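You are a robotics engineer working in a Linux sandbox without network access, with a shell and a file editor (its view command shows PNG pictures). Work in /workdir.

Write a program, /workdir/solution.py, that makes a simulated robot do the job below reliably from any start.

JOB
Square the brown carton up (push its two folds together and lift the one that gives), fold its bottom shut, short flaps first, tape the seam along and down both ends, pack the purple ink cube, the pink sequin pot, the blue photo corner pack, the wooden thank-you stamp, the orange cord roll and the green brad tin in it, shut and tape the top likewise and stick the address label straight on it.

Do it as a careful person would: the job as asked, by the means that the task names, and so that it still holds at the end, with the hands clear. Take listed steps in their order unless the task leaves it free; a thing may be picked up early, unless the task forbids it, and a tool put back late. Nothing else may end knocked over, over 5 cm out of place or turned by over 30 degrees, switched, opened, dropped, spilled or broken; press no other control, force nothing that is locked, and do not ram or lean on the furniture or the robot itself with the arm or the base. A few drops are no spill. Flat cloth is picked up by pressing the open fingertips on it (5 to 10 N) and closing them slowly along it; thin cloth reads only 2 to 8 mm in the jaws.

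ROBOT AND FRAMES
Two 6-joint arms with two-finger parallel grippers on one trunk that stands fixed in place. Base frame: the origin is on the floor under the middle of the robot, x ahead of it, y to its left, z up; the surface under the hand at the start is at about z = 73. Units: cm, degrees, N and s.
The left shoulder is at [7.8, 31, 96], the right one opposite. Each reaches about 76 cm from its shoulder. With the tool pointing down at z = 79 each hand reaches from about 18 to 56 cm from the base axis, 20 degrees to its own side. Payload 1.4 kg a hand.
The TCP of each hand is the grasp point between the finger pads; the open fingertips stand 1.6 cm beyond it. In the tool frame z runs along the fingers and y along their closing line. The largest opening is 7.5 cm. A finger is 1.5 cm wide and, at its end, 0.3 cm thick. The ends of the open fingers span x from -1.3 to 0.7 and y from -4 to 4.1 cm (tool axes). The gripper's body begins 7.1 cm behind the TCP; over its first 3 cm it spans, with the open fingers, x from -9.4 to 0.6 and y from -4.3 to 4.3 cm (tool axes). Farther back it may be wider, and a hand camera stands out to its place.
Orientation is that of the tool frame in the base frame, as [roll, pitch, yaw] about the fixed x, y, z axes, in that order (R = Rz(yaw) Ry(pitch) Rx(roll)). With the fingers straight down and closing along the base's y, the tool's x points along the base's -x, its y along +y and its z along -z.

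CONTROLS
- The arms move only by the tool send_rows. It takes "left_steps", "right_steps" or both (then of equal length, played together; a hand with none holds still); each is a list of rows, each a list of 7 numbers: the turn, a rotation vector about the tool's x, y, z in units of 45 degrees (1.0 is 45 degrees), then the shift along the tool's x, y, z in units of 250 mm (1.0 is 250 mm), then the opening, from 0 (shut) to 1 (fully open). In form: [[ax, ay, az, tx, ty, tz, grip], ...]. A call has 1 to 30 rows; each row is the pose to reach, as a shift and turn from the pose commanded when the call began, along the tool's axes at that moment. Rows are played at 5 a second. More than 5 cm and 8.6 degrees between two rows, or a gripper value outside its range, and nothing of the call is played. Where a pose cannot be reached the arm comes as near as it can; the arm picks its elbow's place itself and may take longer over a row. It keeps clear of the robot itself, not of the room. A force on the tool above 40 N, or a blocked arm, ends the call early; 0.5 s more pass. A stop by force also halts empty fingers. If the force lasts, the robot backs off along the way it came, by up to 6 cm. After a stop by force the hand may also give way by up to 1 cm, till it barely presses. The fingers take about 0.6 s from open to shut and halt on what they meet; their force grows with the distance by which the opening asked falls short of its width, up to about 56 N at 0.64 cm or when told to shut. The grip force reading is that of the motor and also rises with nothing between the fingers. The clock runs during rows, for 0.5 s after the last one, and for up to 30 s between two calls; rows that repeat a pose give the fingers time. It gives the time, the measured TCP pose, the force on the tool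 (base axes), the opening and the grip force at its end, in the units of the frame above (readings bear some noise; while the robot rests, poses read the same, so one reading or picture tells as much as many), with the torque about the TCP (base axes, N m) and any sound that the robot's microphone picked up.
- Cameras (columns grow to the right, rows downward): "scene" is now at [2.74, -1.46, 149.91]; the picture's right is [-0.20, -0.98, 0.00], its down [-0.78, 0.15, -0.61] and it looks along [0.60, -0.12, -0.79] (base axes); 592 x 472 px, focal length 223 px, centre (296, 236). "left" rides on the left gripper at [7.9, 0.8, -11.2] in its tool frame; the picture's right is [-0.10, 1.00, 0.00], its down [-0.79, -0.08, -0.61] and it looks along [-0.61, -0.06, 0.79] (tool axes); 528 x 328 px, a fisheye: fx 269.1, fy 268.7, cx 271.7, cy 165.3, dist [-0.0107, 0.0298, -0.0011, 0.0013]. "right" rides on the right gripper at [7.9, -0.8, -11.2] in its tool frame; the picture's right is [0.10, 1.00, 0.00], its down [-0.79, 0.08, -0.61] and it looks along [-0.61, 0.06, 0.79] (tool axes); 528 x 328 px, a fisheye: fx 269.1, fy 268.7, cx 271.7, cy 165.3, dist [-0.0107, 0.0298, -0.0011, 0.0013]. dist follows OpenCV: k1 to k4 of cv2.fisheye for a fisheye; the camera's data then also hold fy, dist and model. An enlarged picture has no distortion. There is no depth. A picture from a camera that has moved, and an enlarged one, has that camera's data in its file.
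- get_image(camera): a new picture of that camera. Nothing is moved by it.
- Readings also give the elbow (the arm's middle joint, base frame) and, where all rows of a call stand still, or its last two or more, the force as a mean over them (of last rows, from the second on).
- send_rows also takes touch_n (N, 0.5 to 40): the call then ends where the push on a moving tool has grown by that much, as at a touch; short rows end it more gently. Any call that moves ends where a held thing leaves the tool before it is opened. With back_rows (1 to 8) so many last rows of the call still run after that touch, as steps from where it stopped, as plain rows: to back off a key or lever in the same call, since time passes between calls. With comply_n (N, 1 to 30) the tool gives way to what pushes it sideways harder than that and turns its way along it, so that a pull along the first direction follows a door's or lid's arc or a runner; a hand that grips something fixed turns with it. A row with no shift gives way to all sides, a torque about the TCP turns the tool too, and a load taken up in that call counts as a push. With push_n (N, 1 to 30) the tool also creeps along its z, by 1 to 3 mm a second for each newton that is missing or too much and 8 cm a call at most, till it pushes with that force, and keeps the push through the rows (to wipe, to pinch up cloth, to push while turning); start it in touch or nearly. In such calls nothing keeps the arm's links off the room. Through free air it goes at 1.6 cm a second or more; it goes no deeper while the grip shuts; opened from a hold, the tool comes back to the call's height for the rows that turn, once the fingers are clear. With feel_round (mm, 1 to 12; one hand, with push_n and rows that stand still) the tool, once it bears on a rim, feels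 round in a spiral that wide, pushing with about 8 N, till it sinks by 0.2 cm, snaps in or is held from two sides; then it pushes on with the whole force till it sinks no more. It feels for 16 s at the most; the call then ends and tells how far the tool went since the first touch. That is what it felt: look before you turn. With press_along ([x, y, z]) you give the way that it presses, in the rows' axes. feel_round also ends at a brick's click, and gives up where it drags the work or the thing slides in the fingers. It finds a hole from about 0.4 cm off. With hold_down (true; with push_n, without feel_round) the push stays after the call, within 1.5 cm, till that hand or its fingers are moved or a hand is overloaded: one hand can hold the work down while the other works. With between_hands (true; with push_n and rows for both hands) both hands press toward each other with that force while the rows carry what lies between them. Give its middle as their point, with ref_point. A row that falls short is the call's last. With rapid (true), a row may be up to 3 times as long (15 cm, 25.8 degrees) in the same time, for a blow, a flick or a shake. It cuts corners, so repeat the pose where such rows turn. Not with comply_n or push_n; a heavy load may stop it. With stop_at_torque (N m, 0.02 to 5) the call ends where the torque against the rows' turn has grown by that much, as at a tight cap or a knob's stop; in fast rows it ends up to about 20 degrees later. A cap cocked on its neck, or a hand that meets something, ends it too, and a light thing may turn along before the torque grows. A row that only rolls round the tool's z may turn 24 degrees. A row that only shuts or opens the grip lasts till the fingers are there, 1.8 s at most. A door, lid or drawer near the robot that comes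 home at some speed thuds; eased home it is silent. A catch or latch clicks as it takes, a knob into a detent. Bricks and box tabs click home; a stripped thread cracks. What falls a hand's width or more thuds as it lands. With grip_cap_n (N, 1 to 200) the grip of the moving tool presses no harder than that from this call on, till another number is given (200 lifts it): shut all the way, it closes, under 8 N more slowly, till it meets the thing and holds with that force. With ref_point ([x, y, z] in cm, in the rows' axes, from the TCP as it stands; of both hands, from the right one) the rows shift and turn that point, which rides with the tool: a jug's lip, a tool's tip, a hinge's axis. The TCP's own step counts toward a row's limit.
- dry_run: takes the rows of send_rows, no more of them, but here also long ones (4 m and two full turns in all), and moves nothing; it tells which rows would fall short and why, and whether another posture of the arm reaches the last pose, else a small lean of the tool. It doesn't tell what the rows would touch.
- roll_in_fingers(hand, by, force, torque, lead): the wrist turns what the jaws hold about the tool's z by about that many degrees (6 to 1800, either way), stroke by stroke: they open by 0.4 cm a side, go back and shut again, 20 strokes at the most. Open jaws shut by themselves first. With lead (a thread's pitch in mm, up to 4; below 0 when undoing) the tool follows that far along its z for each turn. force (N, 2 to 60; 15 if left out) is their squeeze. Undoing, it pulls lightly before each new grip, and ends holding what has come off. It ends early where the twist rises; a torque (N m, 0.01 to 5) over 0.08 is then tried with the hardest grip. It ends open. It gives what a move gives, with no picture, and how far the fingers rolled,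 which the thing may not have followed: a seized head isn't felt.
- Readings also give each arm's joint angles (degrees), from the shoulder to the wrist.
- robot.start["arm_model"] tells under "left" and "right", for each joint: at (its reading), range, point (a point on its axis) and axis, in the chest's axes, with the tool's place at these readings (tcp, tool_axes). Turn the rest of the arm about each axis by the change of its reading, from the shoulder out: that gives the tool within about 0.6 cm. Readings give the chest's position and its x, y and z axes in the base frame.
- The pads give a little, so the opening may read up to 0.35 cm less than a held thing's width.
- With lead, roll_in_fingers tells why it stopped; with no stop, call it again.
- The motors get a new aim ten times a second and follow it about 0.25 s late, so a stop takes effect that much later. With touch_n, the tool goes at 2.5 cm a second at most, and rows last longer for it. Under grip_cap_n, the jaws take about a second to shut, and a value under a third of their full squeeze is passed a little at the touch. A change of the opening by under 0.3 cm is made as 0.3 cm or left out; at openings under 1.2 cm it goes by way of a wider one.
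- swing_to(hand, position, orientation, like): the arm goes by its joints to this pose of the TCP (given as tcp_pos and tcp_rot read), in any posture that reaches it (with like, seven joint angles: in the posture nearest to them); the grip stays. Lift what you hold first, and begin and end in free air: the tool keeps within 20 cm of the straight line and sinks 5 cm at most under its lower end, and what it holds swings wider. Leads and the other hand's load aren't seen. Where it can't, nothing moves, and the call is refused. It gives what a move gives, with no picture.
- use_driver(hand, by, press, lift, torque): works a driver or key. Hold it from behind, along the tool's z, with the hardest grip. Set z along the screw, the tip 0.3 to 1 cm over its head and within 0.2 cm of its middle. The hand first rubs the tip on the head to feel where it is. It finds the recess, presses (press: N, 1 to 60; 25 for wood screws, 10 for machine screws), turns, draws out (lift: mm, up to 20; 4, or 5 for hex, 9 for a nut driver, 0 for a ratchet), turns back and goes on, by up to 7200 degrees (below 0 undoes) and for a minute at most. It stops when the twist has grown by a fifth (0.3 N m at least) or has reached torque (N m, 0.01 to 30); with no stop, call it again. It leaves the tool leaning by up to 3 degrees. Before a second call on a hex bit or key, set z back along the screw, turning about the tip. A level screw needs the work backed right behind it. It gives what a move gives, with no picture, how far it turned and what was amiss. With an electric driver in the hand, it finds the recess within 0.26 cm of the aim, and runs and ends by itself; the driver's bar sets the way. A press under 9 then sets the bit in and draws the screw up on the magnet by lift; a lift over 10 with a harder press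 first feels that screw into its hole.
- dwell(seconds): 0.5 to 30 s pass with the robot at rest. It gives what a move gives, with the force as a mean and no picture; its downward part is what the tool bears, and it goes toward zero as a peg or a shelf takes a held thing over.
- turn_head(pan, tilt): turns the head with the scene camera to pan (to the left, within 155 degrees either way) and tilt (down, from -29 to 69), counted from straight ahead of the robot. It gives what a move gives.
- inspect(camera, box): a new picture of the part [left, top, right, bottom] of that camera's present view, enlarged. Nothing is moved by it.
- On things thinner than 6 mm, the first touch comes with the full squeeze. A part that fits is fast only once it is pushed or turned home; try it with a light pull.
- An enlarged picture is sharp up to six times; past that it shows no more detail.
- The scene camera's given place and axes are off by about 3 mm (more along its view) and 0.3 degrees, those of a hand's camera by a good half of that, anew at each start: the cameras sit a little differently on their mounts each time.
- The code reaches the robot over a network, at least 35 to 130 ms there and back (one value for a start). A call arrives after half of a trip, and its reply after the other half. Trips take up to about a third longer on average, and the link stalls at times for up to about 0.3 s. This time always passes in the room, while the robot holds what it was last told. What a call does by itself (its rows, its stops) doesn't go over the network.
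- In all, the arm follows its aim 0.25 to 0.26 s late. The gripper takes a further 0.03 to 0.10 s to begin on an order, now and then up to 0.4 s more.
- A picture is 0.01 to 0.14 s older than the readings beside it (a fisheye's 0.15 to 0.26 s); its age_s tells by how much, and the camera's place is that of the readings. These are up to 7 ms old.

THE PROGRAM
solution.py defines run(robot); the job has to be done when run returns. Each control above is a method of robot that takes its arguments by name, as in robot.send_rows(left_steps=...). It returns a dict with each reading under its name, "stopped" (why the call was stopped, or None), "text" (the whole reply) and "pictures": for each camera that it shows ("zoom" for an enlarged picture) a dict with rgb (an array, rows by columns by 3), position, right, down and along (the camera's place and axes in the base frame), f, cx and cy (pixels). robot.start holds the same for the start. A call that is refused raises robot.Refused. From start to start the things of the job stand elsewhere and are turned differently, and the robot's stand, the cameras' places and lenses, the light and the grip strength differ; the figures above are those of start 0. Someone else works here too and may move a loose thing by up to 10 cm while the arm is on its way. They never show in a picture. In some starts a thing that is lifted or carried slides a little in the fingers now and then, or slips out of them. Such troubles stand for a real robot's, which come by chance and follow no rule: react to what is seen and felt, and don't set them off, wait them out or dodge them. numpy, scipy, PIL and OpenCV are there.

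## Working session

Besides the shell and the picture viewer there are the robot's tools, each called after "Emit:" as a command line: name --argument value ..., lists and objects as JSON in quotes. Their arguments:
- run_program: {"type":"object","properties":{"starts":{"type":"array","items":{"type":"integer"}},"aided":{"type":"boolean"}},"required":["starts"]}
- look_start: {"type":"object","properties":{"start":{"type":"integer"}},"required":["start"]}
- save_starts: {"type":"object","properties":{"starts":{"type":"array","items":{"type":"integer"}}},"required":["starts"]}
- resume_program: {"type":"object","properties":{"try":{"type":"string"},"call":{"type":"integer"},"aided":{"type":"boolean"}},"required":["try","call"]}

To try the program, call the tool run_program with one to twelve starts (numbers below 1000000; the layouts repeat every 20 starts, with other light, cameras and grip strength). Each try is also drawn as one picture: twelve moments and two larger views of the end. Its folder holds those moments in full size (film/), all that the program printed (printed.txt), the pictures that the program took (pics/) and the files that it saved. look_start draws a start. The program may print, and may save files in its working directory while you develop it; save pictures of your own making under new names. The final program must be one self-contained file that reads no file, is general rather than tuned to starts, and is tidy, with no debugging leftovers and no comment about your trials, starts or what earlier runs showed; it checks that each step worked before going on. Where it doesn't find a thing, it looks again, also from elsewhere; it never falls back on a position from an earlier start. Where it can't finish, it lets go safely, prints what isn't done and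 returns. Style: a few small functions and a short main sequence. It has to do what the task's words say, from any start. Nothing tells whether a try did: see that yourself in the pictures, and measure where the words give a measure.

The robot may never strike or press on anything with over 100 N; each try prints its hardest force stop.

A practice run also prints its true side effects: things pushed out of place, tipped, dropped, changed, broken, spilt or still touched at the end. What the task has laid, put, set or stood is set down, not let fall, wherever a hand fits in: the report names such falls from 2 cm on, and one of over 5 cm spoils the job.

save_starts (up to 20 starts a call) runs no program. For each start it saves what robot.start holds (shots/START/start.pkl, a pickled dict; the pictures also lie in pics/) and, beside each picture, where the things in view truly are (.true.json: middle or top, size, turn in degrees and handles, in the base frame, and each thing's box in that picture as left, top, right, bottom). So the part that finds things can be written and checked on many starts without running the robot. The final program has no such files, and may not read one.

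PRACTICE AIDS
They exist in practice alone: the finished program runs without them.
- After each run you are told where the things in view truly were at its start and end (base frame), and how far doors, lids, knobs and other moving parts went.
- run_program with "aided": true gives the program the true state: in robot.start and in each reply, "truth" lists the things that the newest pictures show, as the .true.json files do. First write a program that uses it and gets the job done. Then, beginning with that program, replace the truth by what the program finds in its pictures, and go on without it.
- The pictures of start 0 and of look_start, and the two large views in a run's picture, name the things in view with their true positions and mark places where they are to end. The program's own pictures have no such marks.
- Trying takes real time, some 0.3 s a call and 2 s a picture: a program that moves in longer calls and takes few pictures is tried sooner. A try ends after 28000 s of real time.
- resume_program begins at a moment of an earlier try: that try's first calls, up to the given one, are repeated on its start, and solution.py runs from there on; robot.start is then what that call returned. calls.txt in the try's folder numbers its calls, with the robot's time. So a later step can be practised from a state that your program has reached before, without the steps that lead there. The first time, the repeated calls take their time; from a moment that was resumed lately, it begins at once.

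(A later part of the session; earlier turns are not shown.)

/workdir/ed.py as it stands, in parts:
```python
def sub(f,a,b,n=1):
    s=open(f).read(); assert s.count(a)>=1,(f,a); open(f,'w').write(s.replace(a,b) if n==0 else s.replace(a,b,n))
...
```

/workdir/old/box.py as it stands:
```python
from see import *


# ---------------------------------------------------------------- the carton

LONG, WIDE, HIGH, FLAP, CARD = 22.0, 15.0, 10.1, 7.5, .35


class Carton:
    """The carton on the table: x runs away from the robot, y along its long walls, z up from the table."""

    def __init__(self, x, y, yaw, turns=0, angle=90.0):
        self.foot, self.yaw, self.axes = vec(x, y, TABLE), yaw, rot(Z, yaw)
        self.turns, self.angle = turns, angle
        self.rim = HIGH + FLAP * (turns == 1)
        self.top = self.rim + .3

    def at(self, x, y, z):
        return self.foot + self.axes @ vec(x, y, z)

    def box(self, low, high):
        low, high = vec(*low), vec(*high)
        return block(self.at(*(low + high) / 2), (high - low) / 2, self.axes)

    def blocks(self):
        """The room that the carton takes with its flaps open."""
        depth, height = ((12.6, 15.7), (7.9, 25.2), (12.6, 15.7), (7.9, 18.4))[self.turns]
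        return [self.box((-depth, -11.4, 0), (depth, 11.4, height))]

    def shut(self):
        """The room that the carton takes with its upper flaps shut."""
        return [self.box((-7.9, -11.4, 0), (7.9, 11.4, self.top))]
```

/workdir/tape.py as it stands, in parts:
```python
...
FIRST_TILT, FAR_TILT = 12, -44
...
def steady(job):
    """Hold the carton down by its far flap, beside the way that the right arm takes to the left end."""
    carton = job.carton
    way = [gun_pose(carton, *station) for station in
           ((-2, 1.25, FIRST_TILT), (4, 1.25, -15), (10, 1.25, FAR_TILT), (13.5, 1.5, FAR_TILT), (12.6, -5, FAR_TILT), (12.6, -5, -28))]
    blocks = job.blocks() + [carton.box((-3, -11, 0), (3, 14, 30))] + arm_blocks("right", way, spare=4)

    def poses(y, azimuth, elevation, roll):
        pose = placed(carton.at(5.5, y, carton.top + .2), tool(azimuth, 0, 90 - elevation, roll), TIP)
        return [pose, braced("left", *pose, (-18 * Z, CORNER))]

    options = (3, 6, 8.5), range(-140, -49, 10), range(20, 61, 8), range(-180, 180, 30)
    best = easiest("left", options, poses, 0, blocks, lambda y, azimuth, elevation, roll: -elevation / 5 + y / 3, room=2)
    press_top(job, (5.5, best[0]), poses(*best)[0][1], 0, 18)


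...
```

```bash
cd /workdir && cat job.py
```

```text
from box import *


# ---------------------------------------------------------------- squaring the carton up

TIP = vec(-.25, 0, 1.6)
CORNER = vec(.5, 0, 1.6)
PAD = vec(.5, -3.75, 1.6)
FOLD_TIPS = {"left": CORNER, "right": PAD}


def placed(point, axes, at):
    """The tool pose that puts the tool's point `at` on this point."""
    return point - axes @ at, axes


def fold(angle, inward=0.0):
    """Where the right fold is, from the middle of the lowest wall, when the walls stand at this angle."""
    return vec(0, -LONG / 2 - (WIDE - inward) * cos(angle), CARD + (WIDE - inward) * sin(angle))


def left_of_fold(carton, x=0, lean=35, pitch=30):
    return [placed(carton.at(x, y, 0), tool(carton.yaw, -lean, pitch), CORNER) for y in (12.3, 11)]


def stand_tips(job, goals):
    """Stand the fingertips on the table in these poses (position, axes, grip); the heights that they read there."""
    arms = job.arms
    for hand, (p, axes, grip) in goals.items():
        job.travel(hand, (p + 6 * Z, axes), grip)
    job.confirm()
    arms.play({hand: [(p + 1.3 * Z, axes)] for hand, (p, axes, _) in goals.items()}, 2)
    arms.settle({hand: (p + .9 * Z, axes) for hand, (p, axes, _) in goals.items()}, .25)
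    return {hand: arms.touch_down(hand, FOLD_TIPS[hand]) for hand in goals}


def make_room(job):
    """Push the flat carton to the right, if the left hand cannot lean beside it."""
    arms, carton, blocks = job.arms, job.carton, job.room.blocks()

    def poses(lean, pitch, roll):
        return [placed(carton.at(0, y, z), tool(carton.yaw, -lean, pitch, roll), TIP) for y, z in ((12.4 + roll / 130, 0), (4, 0), (4, 4))]

    if hardship("left", [left_of_fold(carton)], 0, blocks, room=2)[0] > 0:
        start, end, _ = poses(*easiest("left", ((-8, 0, 8, 16), range(10, 61, 4), (0, 90)), poses, 0, blocks,
                                       lambda lean, pitch, roll: abs(lean - 8) + pitch / 5 + roll / 9))
        stand_tips(job, {"left": (*start, 0)})
        for by in (.65 * Z, end[0] - start[0], 4 * Z):
            arms.shift(1, left=by)
        job.locate(Carton(*carton.at(0, -7.3, 0)[:2], carton.yaw, FLAT))


def take_folds(job):
    """Stand a fingertip beside each fold of the flat carton; the heights that they read on the table."""
    carton, blocks = job.carton, job.room.blocks()

    def left(*slant):
        return left_of_fold(carton, *slant)

    def right(x, lean, pitch):
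        axes = tool(carton.yaw, lean, pitch)
        return [placed(carton.at(x, 0, 0) + carton.axes @ shift, axes, PAD) for shift in (-27.2 * Y, fold(90), fold(145))]

    places = 0, -2, 2, -3.5, 3.5
    first = easiest("left", (places, (35, 28), (20, 30, 40)), left, 0, blocks, lambda x, lean, pitch: abs(x) * 2 - lean + abs(pitch - 30) / 5)
    second = easiest("right", (places, (20, 16, 12), (20, 30, 40, 50)), right, 1, blocks, lambda x, lean, pitch: abs(x) * 2 - lean * 2 + pitch / 3)
    return stand_tips(job, {"left": (*left(*first)[0], 0), "right": (*right(*second)[0], 1)})


def meet_folds(job, heights):
    """Bring the fingertips against the folds at these heights; the right hand's pose at the touch."""
    arms, along = job.arms, job.carton.axes @ Y

    def errors():
        return {hand: np.clip(heights[hand] - arms.point(hand, at)[2], -.5, 1) * Z for hand, at in FOLD_TIPS.items()}

    def lag():
        p, axes = arms.aim["right"]
        return (p + axes @ PAD - arms.point("right", PAD)) @ along

    for _ in range(3):
        arms.shift(**errors())
    arms.shift(.5, left=-1.3 * along, right=.4 * along + errors()["right"])
    arms.shift(left=errors()["left"] - .5 * Z, right=.7 * errors()["right"])
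    free = lag()
    for _ in range(10):
        arms.shift(right=.4 * along + .7 * errors()["right"] * (lag() - free < .25))
        note("meet", lag() - free, arms.point("right", PAD)[2] - heights["right"], arms.force("right"), arms.force("left"))
        if lag() - free > .6:
            return arms.aim["right"][0] - (lag() - free) * along, arms.aim["right"][1]
    raise Failed("the fingers do not meet the folds")


def moved_with(pose, old, new):
    """A hand's pose after it has gone along with the carton from an old place to a new one."""
    turn = new.axes @ old.axes.T
    return new.foot + turn @ (pose[0] - old.foot), turn @ pose[1]


def pushing(carton, touch, angle, force):
    """The right hand's pose that pushes on its fold when the walls stand at this angle."""
    return braced("right", touch[0] + carton.axes @ (fold(angle) - fold(2)), touch[1], (force * carton.axes @ Y, PAD))


def pop_open(job, touch):
    """Push the folds together while lifting the right one."""
    arms, carton = job.arms, job.carton
    path = [pushing(carton, touch, angle, np.interp(angle, (2, 6, 11, 17, 35, 55), (2, 7, 19, 19, 10, 6))) for angle in range(4, 65, 3)]
    for part in (path[:3], path[3:6], path[6:12], path[12:]):
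        arms.play({"right": part}, 1.5, 3)
        note(wall_angle(), arms.force("right"), arms.force("left"), arms.point("right", PAD)[2])
    span = np.linalg.norm(arms.point("right", PAD) - arms.point("left", CORNER))
    note("span", span)
    if span > 34.5 or arms.force("right") @ carton.axes @ Y > -2:
        arms.play({"right": [pushing(carton, touch, angle, force) for angle, force in ((40, 2), (20, 3), (8, 3), (6, -1))]}, 1.5, 3)
        raise Failed("the carton does not open")


def carry_open(job, touch, goal):
    """Take the half open carton to the goal between the fingertips, raising its walls to past upright."""
    arms, start = job.arms, job.carton
    arms.shift(1.5, left=2 * Z)
    foot, paths = arms.aim["left"], {"left": [], "right": []}
    for share in np.linspace(0, 1, 11)[1:]:
        place = start.toward(goal, min(1, share * 1.25))
        paths["left"].append(moved_with((foot[0] + share * Z, foot[1]), start, place))
        paths["right"].append(pushing(place, moved_with((touch[0] - .3 * share * Z, touch[1]), start, place), 64 + 34 * share, 6))
    arms.play(paths, 1.5, 3)
    show(arms, "98", "right", at=PAD); state()
    for _ in range(4):
        if arms.force("right")[2] < 5:
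            arms.shift(right=-.25 * Z)
    show(arms, "press", "right", at=PAD); state()
    arms.shift(left=arms.aim["left"][1] @ vec(0, 0, -8) + 6 * Z)
    job.carton = goal
    job.park("left")


def lean_over(job, start, end):
    """With a fingertip bearing on the top of the lying carton, lean its walls from start to end and let them back."""
    arms, carton, step = job.arms, job.carton, 4.5
    axes, lowest = arms.aim["right"][1], arms.point("right", PAD)[2] - WIDE * (sin(start) - sin(end))
    way_back = []
    for angle in np.arange(start, end + 3 * step, step):
        wall = carton.axes @ vec(0, -cos(angle), sin(angle))
        way_back.insert(0, (arms.aim["right"][0] + wall * (1 + abs(end - angle) / 40), axes))
        easing = np.clip((arms.force("right") @ wall - 7) / 25, -.2, .5)
        arms.shift(right=carton.axes @ (fold(angle + step) - fold(angle)) + easing * wall)
        note("lean", angle + step, wall_angle(), arms.force("right"), arms.point("right", PAD)[2] - lowest)
        if arms.point("right", PAD)[2] < lowest + .35:
            break
    arms.call("dwell", seconds=30)
    state()
    arms.play({"right": way_back + [(way_back[-1][0] + 4 * Z, axes)]}, 1.5)


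def square_up(job, goal):
    """Open the flat carton into a tube, and bend its creases so far that they spring back to square."""
    make_room(job)
    floor = take_folds(job)
    touch = meet_folds(job, {"left": floor["left"] + .2, "right": floor["right"] + (1, .85, 1.15)[job.tries % 3]})
    pop_open(job, touch)
    carry_open(job, touch, goal)
    lean_over(job, 95, 134)


# ---------------------------------------------------------------- turning the carton over

HEEL = vec(-1, 0, 1.6)
MIDDLE = {BOTTOM_UP: FLAP + HIGH / 2, LYING_TAPED: CARD + WIDE / 2, UPRIGHT: (CARD + HIGH) / 2}
SQUEEZE = 9.0


def cone(spread, swing):
    """A tool that points to the right, but for a spread toward ahead (swing 0) or down (swing 90)."""
    slant = vec(cos(swing), 0, -sin(swing))
    z, x = sin(spread) * slant - cos(spread) * Y, cos(spread) * slant + sin(spread) * Y
    return np.column_stack([x, np.cross(z, x), z])


def stand_up(job, goal):
    """Pinch the upper flap of the carton's open end, lift it, and roll the carton onto its other end as goal."""
    arms, carton, blocks = job.arms, job.carton, job.room.blocks()
    height, depth = 1.5 * CARD + WIDE, MIDDLE[goal.stance] + HIGH / 2
    first = carton.at(-HIGH / 2, 0, height)
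    rolling = [goal.at(*(rot(Y, tilt) @ vec(-depth, 0, height) - (WIDE / 2 + CARD) * X)) for tilt in (65, 72, 78, 84, 90)]
    top = TABLE + np.hypot(depth, height) + 1.3
    hinges = [first]
    for t, rise in ((.15, .4), (.3, .75), (.5, 1), (.75, 1), (1, .9)):
        hinges.append((first + (rolling[0] - first) * t) * (1, 1, 0) + Z * (first[2] + (top - first[2]) * rise))
    hinges += rolling
    yaws = np.interp(range(11), (0, 5), (carton.yaw, goal.yaw))

    def poses(spread, swing, y):
        swings = np.interp(range(11), (0, 2, 5, 6, 10), (swing, swing + 5, 76, 77, 86))
        path = [placed(hinge + rot(Z, yaw) @ (rot(Y, angle) @ vec(-4.3, y, 0)), rot(Z, yaw) @ cone(spread, angle), TIP)
                for hinge, yaw, angle in zip(hinges, yaws, swings)]
        edge, slant = carton.at(-HIGH / 2 - FLAP, y, height + .7), carton.axes @ rot(Y, swing) @ X
        return [placed(edge + deep * slant, path[0][1], TIP) for deep in (-3, 3.2)] + path

    path = poses(*easiest("left", ((40, 50, 60, 70), (20, 28, 36), (0, 2.5, 5)), poses, .8, blocks,
                          lambda spread, swing, y: abs(spread - 50) / 5 + swing / 2 + y))
    job.travel("left", path[0], .8)
    arms.settle({"left": path[0]}, .3)
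    sag = arms.aim["left"][0] - path[0][0]
    path = [(p + sag, axes) for p, axes in path]
    arms.play({"left": path[1:2]}, 1.5)
    arms.play({"left": [(*path[1], .4), (*path[2], .1), (*path[2], 0), (*path[2], 0)]}, 1)
    note(arms.opening("left")); state()
    for part in (path[3:5], path[5:8], path[8:9], path[9:]):
        arms.play({"left": part}, 1.5, 4)
        note(arms.force("left")); state()
    p, axes = path[-1]
    arms.play({"left": [(p, axes, .5), (p + goal.axes @ vec(-.8, 0, .6), axes, .9),
                        (p + goal.axes @ vec(-1, 1, 1.2), axes, .9), (p + goal.axes @ vec(-.8, 4, 6), axes, .9)]}, 1.5)
    state()
    job.carton = goal


def quarter_turn(job, goal):
    """Take the taped carton between two fingertips, off its middle, so that it swings over as it is lifted."""
    arms, carton, blocks = job.arms, job.carton, job.room.blocks()
    spot = vec(-4.5, 0, -.2) if carton.stance == BOTTOM_UP else vec(-4, 0, -.2)
    start, end = carton.at(*spot + MIDDLE[carton.stance] * Z), goal.at(*rot(Y, 90) @ spot + MIDDLE[goal.stance] * Z)
    top = TABLE + np.hypot(start[2] - TABLE, end[2] - TABLE) + 1.8
    way = [start, start + 1.5 * Z, start * (1, 1, 0) + (top - 2) * Z]
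    way += [(start + (end - 5 * goal.axes @ X - start) * t) * (1, 1, 0) + top * Z for t in (.2, .6, 1)]
    way += [end + goal.axes @ vec(x, 0, z) for x, z in ((-3, top - 2 - end[2]), (-1, 2), (-.4, 1), (0, .4), (0, -.2))]
    frames = rot(Z, np.interp(range(len(way)), (2, 5), (carton.yaw, goal.yaw)))

    def holding(hand, depth, lean, pitch):
        return [placed(p + axes @ Y * SIDE[hand] * (LONG / 2 + CARD - depth), axes @ tool(0, -SIDE[hand] * lean, pitch),
                       CORNER if pitch > 0 else HEEL) for p, axes in zip(way, frames)]

    slants = {hand: easiest(hand, ((45, 55, 65), (-25, -12, 12, 25, 38, 50)), lambda *slant: holding(hand, 0, *slant) + holding(hand, -4, *slant),
                            0, blocks, lambda lean, pitch: abs(pitch) / 3 + abs(lean - 55) / 5) for hand in HANDS}

    def squeeze(depth, i, force):
        arms.play({hand: [braced(hand, *holding(hand, depth, *slants[hand])[i], (-SIDE[hand] * force * frames[i] @ Y, TIP))]
                   for hand in HANDS}, 1, 3)
        note(round(depth, 1), arms.force("left"), arms.force("right"), *[(arms.point(h, TIP) - way[i]) @ frames[i] for h in HANDS], brief(), *extra(arms.reading))
        return (arms.force("left") - arms.force("right")) @ frames[i] @ Y / 2

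    for hand in HANDS:
        job.travel(hand, holding(hand, -4, *slants[hand])[0], 0)
    squeeze(-1.5, 0, 0)
    for depth in np.arange(0, 2.1, .4):
        if squeeze(depth, 0, 2) > 3:
            break
    for i in (0, *range(len(way))):
        push = squeeze(depth, i, SQUEEZE)
        if push < 3 or i > 7 and (arms.force("left") + arms.force("right"))[2] > 7:
            break
        depth += np.clip((SQUEEZE - push) / 15, -.3, .3)
    squeeze(depth, i, 0)
    squeeze(-4, i, 0)
    job.carton = goal


def slide(job, goal):
    """Pinch the near long flap and slide the carton over the table to the goal."""
    arms, carton = job.arms, job.carton

    def poses(lean, y):
        places = [carton.toward(goal, share) for share in (0, 0, .25, .5, .75, 1, 1)]
        return [placed(place.at(-(WIDE + CARD) / 2, y, place.rim + FLAP + z), tool(place.yaw, -lean, 0, 90), TIP)
                for place, z in zip(places, (3, *[-3] * 5, 3))]

    path = poses(*easiest("left", ((20, 30, 40), (0, 3, 6)), poses, .8, job.room.blocks(), lambda lean, y: lean / 5 + y))
    job.travel("left", path[0], .8)
    arms.settle({"left": path[0]}, .3)
    sag = arms.aim["left"][0] - path[0][0]
    path = [(p + sag, axes) for p, axes in path]
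    arms.play({"left": path[1:2]}, 1.5)
    arms.play({"left": [(*path[1], grip) for grip in (.5, .3, .15, 0, 0)]})
    arms.play({"left": path[2:-1]}, 1, 3)
    arms.jaws(left=.6)
    arms.play({"left": path[-1:]}, 1.5)
    job.carton = goal


# ---------------------------------------------------------------- shutting an end

def on_flap(hinge, outward, angle, radius):
    """A point on the outer face of a flap that is folded by this angle."""
    return hinge + (CARD * cos(angle) - radius * sin(angle)) * outward + (radius * cos(angle) + CARD * sin(angle)) * Z


def fold_short_flaps(job, goal):
    """Fold both short flaps in as far as they go and hold them there, so that they spring back to level."""
    arms, carton, blocks = job.arms, job.carton, job.room.blocks()
    rim = carton.rim
    long_flaps = [carton.box((s * 7.7 - .2, -11, 0), (s * 7.7 + .2, 11, rim + FLAP)) for s in (1, -1)]

    def arc(hand, pitch, angles=(-18, 90, 135)):
        outward = SIDE[hand] * carton.axes @ Y
        axes = tool(carton.yaw, -30 * SIDE[hand], pitch, 90 * SIDE[hand])
        return [placed(on_flap(carton.at(0, SIDE[hand] * LONG / 2, rim - CARD), outward, angle, 5.6), axes, TIP) for angle in angles]

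    pitch = {hand: easiest(hand, ((0, 4, 8, 12, 16),), lambda pitch: arc(hand, pitch), .6, blocks + long_flaps,
                           lambda pitch: pitch * 2, room=1)[0] for hand in HANDS}
    for hand in HANDS:
        job.travel(hand, arc(hand, pitch[hand], [-35])[0], .6)
    offsets = {hand: np.zeros(3) for hand in HANDS}
    for angle in (-20, -10, 0, 6, 12, 18, 24, 32, 40, 50, 60, 70, 80, 90, 100, 110, 118, 125, 130, 135, 140):
        arms.track({hand: arc(hand, pitch[hand], [angle])[0] for hand in HANDS}, dict.fromkeys(HANDS, TIP), offsets)
        if angle > 85 and angle % 10 == 0 and angle not in range(100, 135): note(angle, arms.force("left"), arms.force("right"), offsets["left"], offsets["right"]); state()
        if max(np.linalg.norm(arms.force(hand)) for hand in HANDS) > 14:
            if angle < 120:
                raise Failed("the short flaps do not fold")
            break
    arms.call("dwell", seconds=20)
    arms.play({hand: arc(hand, pitch[hand], range(120, 29, -15)) for hand in HANDS}, 2)
    arms.shift(left=3 * Z, right=3 * Z)
    job.carton = goal


def fold_long_flaps(job):
    """Fold both long flaps down by the fingers' sloping sides, and leave the fingers lying across the seam."""
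    arms, carton = job.arms, job.carton

    def pose(hand, angle, axes, above=0):
        slope = min(26 if hand == "left" else 50, 90 - angle)
        x = (WIDE + CARD) / 2 - FLAP * sin(angle) + 2.1 * cos(slope)
        z = carton.top + FLAP * cos(angle) - 2.1 * sin(slope) + above
        return placed(carton.at(SIDE[hand] * x, SIDE[hand] * 2.5, z), axes, HEEL)

    def right(lean, pitch):
        return [pose("right", angle, tool(carton.yaw, lean, pitch), 3) for angle in (-10, 90)]

    axes = {"left": tool(carton.yaw, -48, 0, 168), "right": tool(carton.yaw, *easiest(
        "right", ((0, 8, 16), range(-8, 13, 4)), right, 0, job.room.blocks(), lambda lean, pitch: 2.5 * abs(pitch + 4) - lean))}

    def poses(angle, above=0):
        return {hand: pose(hand, angle, axes[hand], above) for hand in HANDS}

    for hand, goal in poses(-10, 3).items():
        job.travel(hand, goal, 0)
    tips, offsets = dict.fromkeys(HANDS, HEEL), dict.fromkeys(HANDS, np.zeros(3))
    arms.track(poses(-10, 1.5), tips, offsets)
    for angle in (-10, -4, 1, 6, 11, 16, 21, 27, 34, 42, 50, 59, 68, 76, 83, 88, 90):
        before = dict(offsets)
        arms.track(poses(angle), tips, offsets)
        for hand in HANDS:
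            if angle > (55 if hand == "left" else 0):
                flap = carton.axes @ vec(-SIDE[hand] * sin(angle), 0, cos(angle))
                excess = arms.force(hand) @ flap - np.interp(angle, (0, 10, 25, 60, 90), (3, 9, 9, 1, -1))
                easing = np.clip((excess - np.clip(excess, -2.5, 2.5)) / 14, -.25, .5)
                offsets[hand] = offsets[hand] + flap * (easing - (offsets[hand] - before[hand]) @ flap)
        note(angle, *[arms.force(h) @ carton.axes for h in HANDS], *[(arms.point(h, HEEL) - poses(angle)[h][0] - axes[h] @ HEEL) @ carton.axes for h in HANDS], brief())
        if max(np.linalg.norm(arms.force(hand)) for hand in HANDS) > 25:
            if angle < 80:
                raise Failed("the long flaps do not fold")
            break
    job.carton = carton.folded(SHUT)
```

```bash
cd /workdir && cat box.py main.py
```

```text
from see import *


# ---------------------------------------------------------------- the carton

LONG, WIDE, HIGH, FLAP, CARD = 22.0, 15.0, 10.1, 7.5, .35
FLAT, LYING, BOTTOM_UP, LYING_TAPED, UPRIGHT = range(5)
OPEN, HALF_SHUT, SHUT = (0, 0, 0, 0), (0, 0, 90, 90), (90, 90, 90, 90)


class Carton:
    """The carton on the table: x runs away from the robot, y along its long walls, z up from the table."""

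    def __init__(self, x, y, yaw, stance, flaps=OPEN, skew=0.0):
        self.foot, self.yaw, self.axes = vec(x, y, TABLE), yaw, rot(Z, yaw)
        self.stance, self.flaps, self.skew, self.progress = stance, flaps, skew, (stance, sum(flaps))
        self.rim = HIGH + FLAP * (stance == BOTTOM_UP)
        self.top = self.rim + .3

    def folded(self, flaps):
        return Carton(*self.foot[:2], self.yaw, self.stance, flaps)

    def toward(self, other, share):
        return Carton(*(self.foot + (other.foot - self.foot) * share)[:2], self.yaw + (other.yaw - self.yaw) * share, self.stance)

    def off(self, other):
        """How far it is from the other place: the distance, plus 0.4 cm for each degree."""
        return np.linalg.norm(self.foot - other.foot) + .4 * abs(self.yaw - other.yaw)

    def at(self, x, y, z):
        return self.foot + self.axes @ vec(x, y, z)

    def box(self, low, high):
        low, high = vec(*low), vec(*high)
        return block(self.at(*(low + high) / 2), (high - low) / 2, self.axes)

    def blocks(self):
        """The room that the carton takes."""
        if self.stance == FLAT:
            return [self.box((-12.6, -26, 0), (12.6, 11, 1.2))]
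        if self.stance in (LYING, LYING_TAPED):
            return [self.box((-12.6, -11.4, 0), (12.6 if self.stance == LYING else 5.4, 11.4, 15.7))]
        return [self.box((-7.9, -11.4, 0), (7.9, 11.4, self.top if self.flaps == SHUT else self.top + FLAP))]


def panels(stance, shapes):
    """Corners of the four walls and their flaps, hinge first, for rows of (x, y, yaw, skew, four flap angles)."""
    outward, reach = vec(-X, X, Y, -Y), vec(WIDE, WIDE, LONG, LONG)[:, None] / 2 + CARD
    along = np.cross(Z, outward) * (reach[::-1] - .2)
    low = FLAP if stance in (LYING, BOTTOM_UP) else .2
    rim = np.broadcast_to(outward * reach + (low + HIGH) * Z, (len(shapes), 4, 3))
    flaps = FLAP * (cos(shapes[:, 4:, None]) * Z - sin(shapes[:, 4:, None]) * outward)
    quads = np.concatenate([np.stack([rim - along, rim + along, rim + along + way, rim - along + way], 2)
                            for way in (-(low + HIGH) * Z, flaps)], 1)
    quads[..., 1] += quads[..., 0] * sin(shapes[:, 3, None, None])
    if stance in (LYING, LYING_TAPED):
        quads = (quads - (low + HIGH / 2) * Z) @ rot(Y, 90) + (WIDE / 2 + CARD) * Z
    return quads @ rot(Z, -shapes[:, 2])[:, None] + (shapes[:, :3] * (1, 1, 0) + TABLE * Z)[:, None, None]


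def in_sight(eye, points, quads):
    """Which points are hidden from the eye by none of the quadrangles."""
    sides = np.stack(np.broadcast_arrays((quads[:, 1] - quads[:, 0]), quads[:, 3] - quads[:, 0], unit(points - eye)[:, None]), -1)
    u, v, depth = np.moveaxis((np.linalg.pinv(sides) @ (points[:, None] - quads[:, 0])[..., None])[..., 0], -1, 0)
    return ~((np.abs(u - .5) < .51) & (np.abs(v - .5) < .51) & (depth > .7)).any(1)


def find_carton(picture, guess, reach):
    """The carton near the guess, and how well its edges fit the picture."""
    light, warmth, _ = shades(picture)
    if guess.stance == FLAT:
        middle = vec(*guess.at(0, -WIDE / 2, 0)[:2], guess.yaw)
        (x, y, yaw), fit = find_rectangle(picture, warmth / .1, TABLE + .9, (12.6, 18.4), middle, (reach, reach, 2.5 * reach))
        return Carton(*(vec(x, y, 0) + WIDE / 2 * rot(Z, yaw) @ Y)[:2], yaw, FLAT), fit
    eye, shape = picture["position"], vec(*guess.foot[:2], guess.yaw, 0, *guess.flaps)
    edges = [(panel, side, (side + 1) % 4, t) for panel in range(8) for side in range(4)
             if side or panel > 3 and guess.flaps[panel - 4] > 45
             for t in np.linspace(.12, .88, 4 if side % 2 else 9 - panel % 4 // 2 * 3)]

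    def outline(shapes, chosen):
        quads, (panel, first, last) = panels(guess.stance, shapes), chosen[:, :3].T.astype(int)
        ways = quads[:, panel, last] - quads[:, panel, first]
        return quads[:, panel, first] + ways * chosen[:, 3:], ways

    for band, spread, count in ((1.6, (reach, reach, 3 * reach, 0, 0, 0, 0, 0), 1300 + reach ** 3),
                                (.9, (1, 1, 4, 8, 20, 20, 20, 20), 1000)):
        chosen = np.array(edges)
        chosen = chosen[in_sight(eye, outline(shape[None], chosen)[0][0], panels(guess.stance, shape[None])[0])]

        def score(shapes, coarseness):
            points, ways = outline(shapes, chosen)
            across = unit(np.cross(ways, points - eye)) * band * coarseness
            pixels = [project(picture, points + s * across) for s in (-1, 1)]
            steps = [(sample(image, pixels[0]) - sample(image, pixels[1])) / size for image, size in ((light, .5), (warmth, .15))]
            return np.tanh(np.hypot(*steps)).mean(1) - np.abs(shapes[:, 3:] - (0, *guess.flaps)).sum(1) * 3e-4

        shape, fit = search(score, shape, spread, count, 16)
    return Carton(*shape[:3], guess.stance, guess.flaps, shape[3]), fit


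# ---------------------------------------------------------------- what all steps share

class Job:
    """The arms, the head camera and what is known of the table."""

    def __init__(self, robot):
        self.arms, self.tries = Arms(robot), 0

    def look_round(self):
        for hand in HANDS:
            self.arms.travel(hand, forward(hand, PARK[hand])[:2], 1, [block((50, 0, TABLE - 10), (100, 100, 20))])
        for pan, tilt in ((-15, 55), (-25, 50), (-5, 60)):
            self.eye = Eye(self.arms, pan, tilt)
            try:
                self.room = Room(self.eye.look(corners(vec(48, -15, TABLE), (32, 55, 0))))
                self.gun_home = self.room.gun
                return self.locate(Carton(self.room.edge + 18, -17, 0, FLAT), reach=18)
            except Failed as failure:
                print("Looking again:", failure)
        raise Failed("the things of the job are not all in view")

    def see_carton(self, guesses, reach):
        """The carton, as the one of these guesses that fits a new picture best, or None."""
        places = [corners(middle, half + (reach / 2 + 2, reach / 2 + 2, 1), axes) for guess in guesses for middle, half, axes, _ in guess.blocks()]
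        picture = self.eye.look(np.concatenate(places))
        found = [find_carton(picture, guess, reach) for guess in guesses]
        carton, fit = max(found, key=lambda each: each[1])
        seen(carton, picture, guesses, [f for _, f in found])
        return carton if fit > .6 else None

    def locate(self, *guesses, reach=12):
        carton = self.see_carton(guesses, reach) or self.see_carton(guesses, 22)
        if not carton:
            raise Failed("the carton is not in view")
        self.carton = carton

    def confirm(self):
        """See that the carton has stayed where it was while the hands came."""
        carton = self.see_carton([self.carton], 12)
        if carton and carton.off(self.carton) > 3.5:
            raise Failed("the carton has been moved")

    def locate_gun(self):
        for middle, half in ((self.room.gun[0] + 3 * Z, (24, 22, 3)), (vec(48, -25, TABLE), (32, 55, 0))):
            gun = find_gun(self.eye.look(corners(middle, half)))
            if gun:
                self.room.gun = gun
                return gun
        raise Failed("the tape gun is not in view")

    def blocks(self):
        return self.room.blocks() + self.carton.blocks()

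    def travel(self, hand, goal, grip):
        self.arms.travel(hand, goal, grip, self.blocks())

    def park(self, *hands):
        for hand in hands or HANDS:
            goal = forward(hand, PARK[hand])[:2]
            if np.linalg.norm(self.arms.aim[hand][0] - goal[0]) > 1:
                self.travel(hand, goal, self.arms.grip[hand])

    def lying_place(self):
        """Where the carton can lean to the left, and the left hand gets at its near end."""
        carton = self.carton
        return Carton(np.clip(carton.foot[0], max(42, self.room.edge + 12), 51), -22.5, np.clip(carton.yaw, -10, 0), LYING)

    def middle_place(self, stance):
        """Where both hands reach into the carton."""
        far = max(0, self.room.edge - 32)
        return Carton(41 + 1.1 * far, -15.5 + .2 * far, 3 * far, stance)

    def taping_place(self, stance):
        """Where the right arm passes the left one with the gun."""
        return Carton(max(42, self.room.edge + 11), -18.5, 37, stance, HALF_SHUT)

    def packing_place(self):
        """Where the right hand fits into the carton either way round."""
        return Carton(max(42, self.room.edge + 10), -25, 7, UPRIGHT)
from cal import *


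# ---------------------------------------------------------------- the job

def let_go(job):
    """Ease the hands off what they touch, put the gun down and park them."""
    arms = job.arms
    for hand in HANDS:
        p, axes = arms.pose(hand)
        grip = arms.grip[hand] if arms.load[hand] else max(arms.grip[hand], .3)
        if np.linalg.norm(p - forward(hand, PARK[hand])[0]) > 3:
            arms.play({hand: [(p, axes, grip)] * 3 + [(p - 2 * axes @ Z + 2 * Z, axes), (p - 3 * axes @ Z + 5 * Z, axes)]}, 1.5)
    job.park("left")
    if not job.room.gun_there:
        lay_gun(job)
    job.park("right")


def attempt(job, step, *arguments):
    """Do a step and park the hands; whether it went through."""
    stage(step.__name__)
    try:
        step(job, *arguments)
        job.park()
        return True
    except Failed as failure:
        print(f"A setback in {step.__name__}: {failure}")
        note("SETBACK", failure)
        let_go(job)
        return False


def change(job, step, goal, *others, within=np.inf):
    """Repeat a step until the carton is seen to be as its goal."""
    job.tries = 0
    while job.carton.progress < goal.progress or job.carton.off(goal) > within + 1.5 * job.tries:
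        if job.tries == 5:
            raise Failed(f"{step.__name__} does not work")
        before = job.carton
        attempt(job, step, goal)
        job.locate(goal, before, *others)
        job.tries += 1


def prepare(job):
    job.look_round()
    stage("calibrate")
    calibrate(job)
    stage("move_gun")
    move_gun(job, gun_stand(job))
    job.locate(job.carton)


def set_up(job):
    change(job, square_up, job.lying_place())
    change(job, stand_up, job.middle_place(BOTTOM_UP))


def fold_and_tape(job):
    fold_long_flaps(job)
    stage("hold")
    hold_seam(job)
    stage("gun")
    take_gun(job, WORKING_GRIP)
    stage("tape")
    tape_seam(job)
    lay_gun(job)


def seal(job):
    """Shut the carton's upper end, short flaps first, and tape it."""
    stance, job.first_end = job.carton.stance, 0
    change(job, slide, job.middle_place(stance), within=6)
    change(job, fold_short_flaps, job.carton.folded(HALF_SHUT))
    change(job, slide, job.taping_place(stance), within=3)
    for job.tries in range(4):
        done = attempt(job, fold_and_tape)
        job.locate(job.carton.folded(SHUT), job.carton.folded(HALF_SHUT))
        if done and seam_is_taped(job):
            return
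    raise Failed("the seam is not taped")


def turn_over(job):
    lying = Carton(*job.carton.at(0, 3, 0)[:2], job.carton.yaw + 5, LYING_TAPED)
    change(job, quarter_turn, lying, Carton(*lying.foot[:2], lying.yaw, UPRIGHT))
    change(job, quarter_turn, job.packing_place())
    change(job, slide, job.packing_place(), within=6)


def pack_all(job):
    for item, slot in zip(ITEMS, SLOTS):
        if not any(attempt(job, pack, item, slot) for _ in range(2)):
            raise Failed(f"the {item.name} is not packed")
    job.arms.play({hand: [job.arms.aim[hand]] for hand in HANDS}, grip_cap_n=200)
    job.room.packed = True
    job.locate(job.carton)


def tidy_up(job):
    move_gun(job, job.gun_home)


STEPS = (("find the things", prepare), ("square the carton up", set_up), ("shut and tape the bottom", seal), ("turn the carton over", turn_over),
         ("pack the items", pack_all), ("shut and tape the top", seal), ("stick the label on", stick_label), ("put the tape gun back", tidy_up))


def run(robot):
    job = Job(robot)
    watch(job)
    for i, (_, step) in enumerate(STEPS):
        try:
            stage(step.__name__)
            step(job)
        except Failed as failure:
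            print(f"Stopped, because {failure}. Not done:", "; ".join(name for name, _ in STEPS[i:]))
            with contextlib.suppress(Failed, AttributeError):
                let_go(job)
                tidy_up(job)
            return
    print("The carton is packed, taped and labelled.")
```

```bash
cd /workdir && cat off.py; cat dj.py tdev.py t4.py mk.sh; nproc
```

```text
"""offline reach check: python3 off.py [-v] [layouts]"""
import inspect,sys,builtins,pickle,re,os
os.environ['OMP_NUM_THREADS']='1'
src=open('solution.py').read(); G={}; exec(src,G); globals().update({k:v for k,v in G.items() if k!='__name__'})
LOG=[]; V='-v' in sys.argv
def note(*a):
    if not isinstance(a[0],str): return
    if a[0]=='easiest':
        if inspect.stack()[2].function=='best_grasp' and a[1]=='right': return
        if a[4]<5 or a[6]<.6 or V or inspect.stack()[2].function=='steady': LOG.append(f'{STAGE[0]}/{inspect.stack()[2].function}: easiest {a[1][0]} {tuple(map(float,a[2]))} m{a[4]:.0f} g{a[6]:.1f}')
    elif a[0]=='aside' and a[4]>15: LOG.append(f'{STAGE[0]}: aside {a[1:]}')
    elif a[0]=='TIGHT way' and a[3] not in (0,23) and a[2]<0: LOG.append(f'{STAGE[0]}: tight {a[1]} {a[2]:.1f} @{a[3]}')
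WORST={}; N=[0]
def stage(n): N[0]+=1; STAGE[0]=f'{N[0]}{n}'
class FakeArms(Arms):
    def __init__(s):
        s.aim={h:forward(h,PARK[h])[:2] for h in HANDS}; s.grip=dict.fromkeys(HANDS,1.); s.load=dict.fromkeys(HANDS,()); s.reading={'text':''}; s.n=0
    def call(s,name,**k): return {'stopped':None,'text':''}
    def pose(s,h):
        f=sys._getframe(1)
        while f and f.f_code.co_name not in('meet_folds','press_top','go'): f=f.f_back
        p,R=s.aim[h]
        if f and f.f_code.co_name=='meet_folds' and h=='right' and 'free' in f.f_locals: s.n+=1; return p-J.carton.axes@Y*(.7 if s.n>12 else 0),R
        if f and f.f_code.co_name=='press_top' and 'push' in f.f_locals and h=='left': return f.f_locals['p'],f.f_locals['axes']
        if f and f.f_code.co_name=='go' and 'pose' in f.f_locals: return f.f_locals['p'],f.f_locals['axes']
        return p,R
    def opening(s,h): return 2.2
    def heard(s,x): return 1
    def force(s,h):
        f=sys._getframe(1); n=f.f_code.co_name
        if n=='press_top': return Z*f.f_locals['push']*1.2
        if n=='squeeze': return Y*SIDE[h]*(9 if f.f_locals['depth']>.3 else 0)
        if n=='pop_open': return -Y*6
        if n=='carry_open': return Z*6
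        if n=='lean_over': return Z*7
        if n=='fold_long_flaps' and 'flap' in f.f_locals: return f.f_locals['flap']*np.interp(f.f_locals['angle'], (0, 10, 25, 60, 90), (3, 9, 9, 1, -1))
        return np.zeros(3)
    def touch_down(s,h,at,reach=3): s.shift(**{h:-.9*Z}); return s.point(h,at)[2]
def check_rows(rows):
    B={}; who=[f.function for f in inspect.stack()[2:6] if f.function not in('shift','jaws','track','settle','travel','go','squeeze')][0]; st=STAGE[0]+'/'+who
    for h in HANDS:
        r=rows.get(h,[(*A.aim[h],A.grip[h])]); q,m=inverse(h,np.array([x[0] for x in r]),np.array([x[1] for x in r]))
        if h in rows:
            k=(st,h[0]+' margin'); i=m.argmin()
            if m[i]<WORST.get(k,(2,))[0]: WORST[k]=(m[i],r[i][0].round(),q[i].round())
        B[h]=balls(h,q,r[-1][2],A.load[h])
        if h in rows:
            bl=J.room.blocks(); g=clearance(*balls(h,q,r[-1][2]),bl); k=(st,h[0]+' room'); i=g.argmin()
            if g[i]<WORST.get(k,(.3,))[0] and who!='take_gun': WORST[k]=(g[i],r[i][0].round(),int(np.argmin([clearance(*balls(h,q[i],r[-1][2]),[b]) for b in bl])))
    D=np.linalg.norm(B['left'][0][:,:,None]-B['right'][0][:,None],axis=-1)-B['left'][1][:,None]-B['right'][1]
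    for nm,d,lim in (('arms',min(D[:,-8:].min(),D[:,:,-8:].min()),4.5),('hands',D.min(),1)):
        k=(st,nm)
        if d<WORST.get(k,(lim,))[0]: WORST[k]=(d,A.aim['left'][0].round(),A.aim['right'][0].round())
class FakeEye:
    def look(s,p): return J.pic
class Fake(Job):
    def __init__(s): s.tries=0
    def look_round(s): pass
    def see_carton(s,g,reach): return g[0]
    def locate_gun(s): return s.room.gun
def locate_item(job,item,guess):
    if guess is not job.room.tray[0]: return vec(*guess)
    t=[t for k,t in job.truth.items() if item.name.split()[0] in k and 'size' in t][0]; yaw=t['yaw']+90*(t['size'][0]>t['size'][1]+.3)
    return vec(*t['centre'][:2],wrap(yaw,180))
def calibrate(job):
    marks=landmarks(job)
    for h in HANDS:
        for q in survey_postures(job,h,marks): job.travel(h,forward(h,q)[:2],1)
        job.park(h)
def fhl(job,axes): return job.arms.point('left',TIP)+axes@X*(LABEL[0]-PINCHED),axes
def lab(job):
    lay_label(job,take_label(job)); press_label(job)
for k in ('state','show','brief','wall_angle','keep','thing','true_roller'): G[k]=lambda *a,**k:''
G.update(extra=lambda r:[],note=note,check_rows=check_rows,stage=stage,locate_item=locate_item,calibrate=calibrate if '-c' in sys.argv else lambda j:0,hand_view=lambda *a:0,find_held_label=fhl,
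   find_label=lambda p,g,s,f=find_label:J.room.label if hasattr(J,'room') else f(p,g,s),seam_is_taped=lambda j:True)
_fi=find_item; G['find_item']=lambda pic,item,place,spread,*a:(vec(*place),1) if spread==4 else _fi(pic,item,place,spread,*a)
Roller.look=lambda s:0
def one(i):
    global J,A
    d=pickle.load(open(f'rooms/r{i}.pkl','rb')); J=Fake(); J.arms=A=FakeArms(); J.room=Room(d['pic']); J.truth=d['truth']; J.pic=d['pic']; J.eye=FakeEye(); J.gun_home=J.room.gun
    J.carton,fit=find_carton(d['pic'],Carton(J.room.edge+18,-17,0,FLAT),18)
    LOG.clear(); WORST.clear(); N[0]=0; out=[f'== layout {i} edge {J.room.edge} flat {J.carton.foot[:2]} {J.carton.yaw:.0f} fit {fit:.2f}']
    for name,f in STEPS:
        stage(f.__name__)
        try: (lab if f is stick_label else f)(J)
        except Failed as e: LOG.append(f'{name}: FAILED {e}'); break
    out+=['   '+l for l in LOG]+['   '+' '.join(map(str,(*k,round(v[0],1),*v[1:]))) for k,v in WORST.items()]
    return '\n'.join(out)
from multiprocessing import Pool
with Pool(2) as p:
    for o in p.imap(one,[int(a) for a in sys.argv[1:] if a.isdigit()] or range(20)): print(o,flush=True)
from main import *
def true_carton(stance):
    T=TRUTH['_now']; t=T['brown carton']; yaw=wrap(t['yaw']+90,180); C=rot(Z,yaw)
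    o=np.array(t['centre'])+(C@rot(Y,90*max(0,stance-1))@[0,0,7.65] if stance else 0)
    return Carton(o[0],o[1],yaw,stance)
def keep(name,*a): pickle.dump((*a,TRUTH.get('_now')),open(f'{name}{CALLS[0]}.pkl','wb'))
def seen(c,picture,guesses,fits):
    T=TRUTH.get('_now',{}); e=''; guess=guesses[int(np.argmax(fits))]
    if 'brown carton' in T: t=true_carton(c.stance); e=vec(*(c.foot-t.foot)[:2],c.yaw-t.yaw); state()
    note('carton',c.progress,c.foot[:2],c.yaw,'skew',float(c.skew),'fit',(np.array(fits)*100).round(),'moved',vec(*(c.foot-guess.foot)[:2],c.yaw-guess.yaw),'err',e)
    pickle.dump(dict(pic=picture,truth=T,stance=c.stance,flaps=tuple(guess.flaps),guess=(*guess.foot[:2],guess.yaw)),open(f'look{CALLS[0]}.pkl','wb'))
def true_roller(r):
    T=TRUTH.get('_now',{})
    if 'teal tape gun' not in T or 'brown carton' not in T: return ''
    o,R=true_gun(T['teal tape gun'],r.arms.pose('right')[1]@r.grip.T); c=true_carton(r.job.carton.stance)
    return (o+R@ROLLER-c.at(0,0,c.top))@c.axes
def seen_gun(r,picture,origin,axes):
    c=r.job.carton; note('roller seen',(origin+axes@ROLLER-c.at(0,0,c.top))@c.axes,'true',true_roller(r))
    pickle.dump(dict(pic=picture,pose=r.arms.pose('right'),truth=TRUTH.get('_now')),open(f'gun{CALLS[0]}.pkl','wb'))
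def watch(job): LAST['job']=job
def resumed(robot,run,call):
    """a Job as it was at that call of that run"""
    d=glob.glob(f'/workdir/runs/{run}_start{start_no()}')[0]; A=pickle.load(open(d+'/aims.pkl','rb'))
    aim,grip,blob,trim=A[call]; TRIM.update(trim); job=Job(robot); watch(job); CALLS[0]=call; AIMS.update({k:v for k,v in A.items() if k<=call})
    TRUTH['_now']={t['name']:t for t in robot.start.get('truth') or []}
    c,room,job.arms.load,rest=pickle.loads(blob); job.__dict__.update(rest); job.arms.aim,job.arms.grip=dict(aim),dict(grip)
    job.room=Room.__new__(Room); job.room.__dict__=room; job.carton=Carton(*c)
    job.eye=Eye.__new__(Eye); job.eye.arms=job.arms; job.eye.whole=pickle.load(open(d+'/whole.pkl','rb')); pickle.dump(job.eye.whole,open('whole.pkl','wb'))
    return job
from dj import *
def brief():
    T=TRUTH.get('_now',{}); t=T.get('brown carton',{})
    return f"C{t.get('centre')} {t.get('yaw')} {t.get('tilt')} "+' '.join(f"{k.split()[2][0]}{t['now']:.0f}" for k,t in T.items() if 'flap' in k and k.split()[2] in('front','back') and t['now']>5)
def thing(word):
    return ' '.join(f"{t.get('centre')} yaw {t.get('yaw')} tilt {t.get('tilt')} z {t.get('foot_top_z')}" for k,t in TRUTH.get('_now',{}).items() if word in k)
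from tdev import *
import traceback
_run=run
def run(robot):
    try: _run(robot)
    except Exception as e:
        note(traceback.format_exc()); print('CRASH',STAGE[0],CALLS[0],repr(e))
    pickle.dump(AIMS,open('aims.pkl','wb'))
    print('calls',CALLS[0],'wall',round(time.time()-T0),'cpu',round(time.process_time()))
#!/bin/bash
cat core.py aid.py cam.py see.py box.py job.py tape.py items.py label.py cal.py main.py dj.py tdev.py "$@" | grep -v '^from \(base\|dev\|col\|core\|aid\|cam\|see\|job\|box\|tape\|items\|label\|cal\|main\|tdev\|dj\) import' > /workdir/solution.py; cd /workdir; python3 -c "import solution"
2
```

```bash
cd /workdir && cat ed.py && python3 - <<'E'
from ed import *
sub('tape.py','''((-2, 1.25, FIRST_TILT), (4, 1.25, -15), (10, 1.25, FAR_TILT), (13.5, 1.5, FAR_TILT), (12.6, -5, FAR_TILT), (12.6, -5, -28))]''','''((-2, 1.25, FIRST_TILT), (4, 1.25, -15), (10, 1.25, FAR_TILT), (14, 2, FAR_TILT), (12.6, -5, FAR_TILT), (12.6, -5, -24), (15.6, 4, -38))]''')
E
./mk.sh t4.py; python3 off.py 0 1 3 9 17 | grep -E "==|steady|arms|hands"
```

```text
def sub(f,a,b,n=1):
    s=open(f).read(); assert s.count(a)>=1,(f,a); open(f,'w').write(s.replace(a,b) if n==0 else s.replace(a,b,n))
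def between(f,a,b,new):
    s=open(f).read(); i=s.index(a); j=s.index(b,i) if b else len(s); open(f,'w').write(s[:i]+new+s[j:])
== layout 0 edge 37.05 flat [ 55.84 -20.14] 5 fit 0.95
   13tape/steady: easiest l (8.5, -80.0, 28.0, -60.0) m44 g1.2
   31tape/steady: easiest l (8.5, -110.0, 36.0, -180.0) m19 g1.3
   13tape/tape_seam arms 4.1 [47. -5. 87.] [ 33.   2. 110.]
   31tape/tape_seam arms 4.1 [48. -5. 79.] [ 33.   2. 103.]
== layout 1 edge 25.8 flat [ 40.96 -13.44] -15 fit 0.68
   13tape/steady: easiest l (8.5, -70.0, 36.0, -60.0) m61 g1.6
   31tape/steady: easiest l (8.5, -90.0, 44.0, -30.0) m53 g1.6
   13tape/tape_seam arms 3.4 [40. -4. 88.] [ 27.   1. 110.]
   13tape/tape_seam hands 0.2 [40. -4. 88.] [ 29.  -1. 104.]
   13tape/release arms 3.7 [40. -4. 88.] [ 27.   1. 113.]
   31tape/tape_seam hands -0.2 [40. -5. 82.] [30. -3. 96.]
   31tape/tape_seam arms 2.6 [40. -5. 82.] [27.  1. 97.]
   31tape/release arms 2.6 [40. -5. 82.] [ 27.   1. 106.]
== layout 3 edge 26.05 flat [ 39.88 -26.72] 15 fit 0.90
   13tape/steady: easiest l (8.5, -70.0, 36.0, -60.0) m61 g1.6
   31tape/steady: easiest l (8.5, -90.0, 44.0, -30.0) m53 g1.6
   13tape/tape_seam arms 3.4 [40. -4. 88.] [ 27.   1. 110.]
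   13tape/tape_seam hands 0.2 [40. -4. 88.] [ 29.  -1. 104.]
   13tape/release arms 3.7 [40. -4. 88.] [ 27.   1. 113.]
   31tape/tape_seam hands -0.2 [40. -5. 82.] [30. -3. 96.]
   31tape/tape_seam arms 2.6 [40. -5. 82.] [27.  1. 97.]
   31tape/release arms 2.6 [40. -5. 82.] [ 27.   1. 106.]
== layout 9 edge 32.3 flat [ 55.59 -14.65] -22 fit 0.94
   13tape/steady: easiest l (8.5, -110.0, 36.0, -150.0) m32 g1.5
   31tape/steady: easiest l (8.5, -90.0, 36.0, -60.0) m45 g1.6
   13tape/tape_seam hands 0.3 [44. -6. 87.] [ 31.  -3. 104.]
   31tape/tape_seam arms 4.4 [42. -5. 81.] [29.  2. 97.]
   31tape/release arms 4.4 [42. -5. 81.] [ 29.   1. 106.]
== layout 17 edge 20.05 flat [ 35.04 -25.  ] -17 fit 0.90
   13tape/steady: easiest l (8.5, -70.0, 36.0, -60.0) m61 g1.6
   31tape/steady: easiest l (8.5, -90.0, 44.0, -30.0) m53 g1.6
   13tape/tape_seam arms 3.4 [40. -4. 88.] [ 27.   1. 110.]
   13tape/tape_seam hands 0.2 [40. -4. 88.] [ 29.  -1. 104.]
   13tape/release arms 3.7 [40. -4. 88.] [ 27.   1. 113.]
   31tape/tape_seam hands -0.2 [40. -5. 82.] [30. -3. 96.]
   31tape/tape_seam arms 2.6 [40. -5. 82.] [27.  1. 97.]
   31tape/release arms 2.6 [40. -5. 82.] [ 27.   1. 106.]
```

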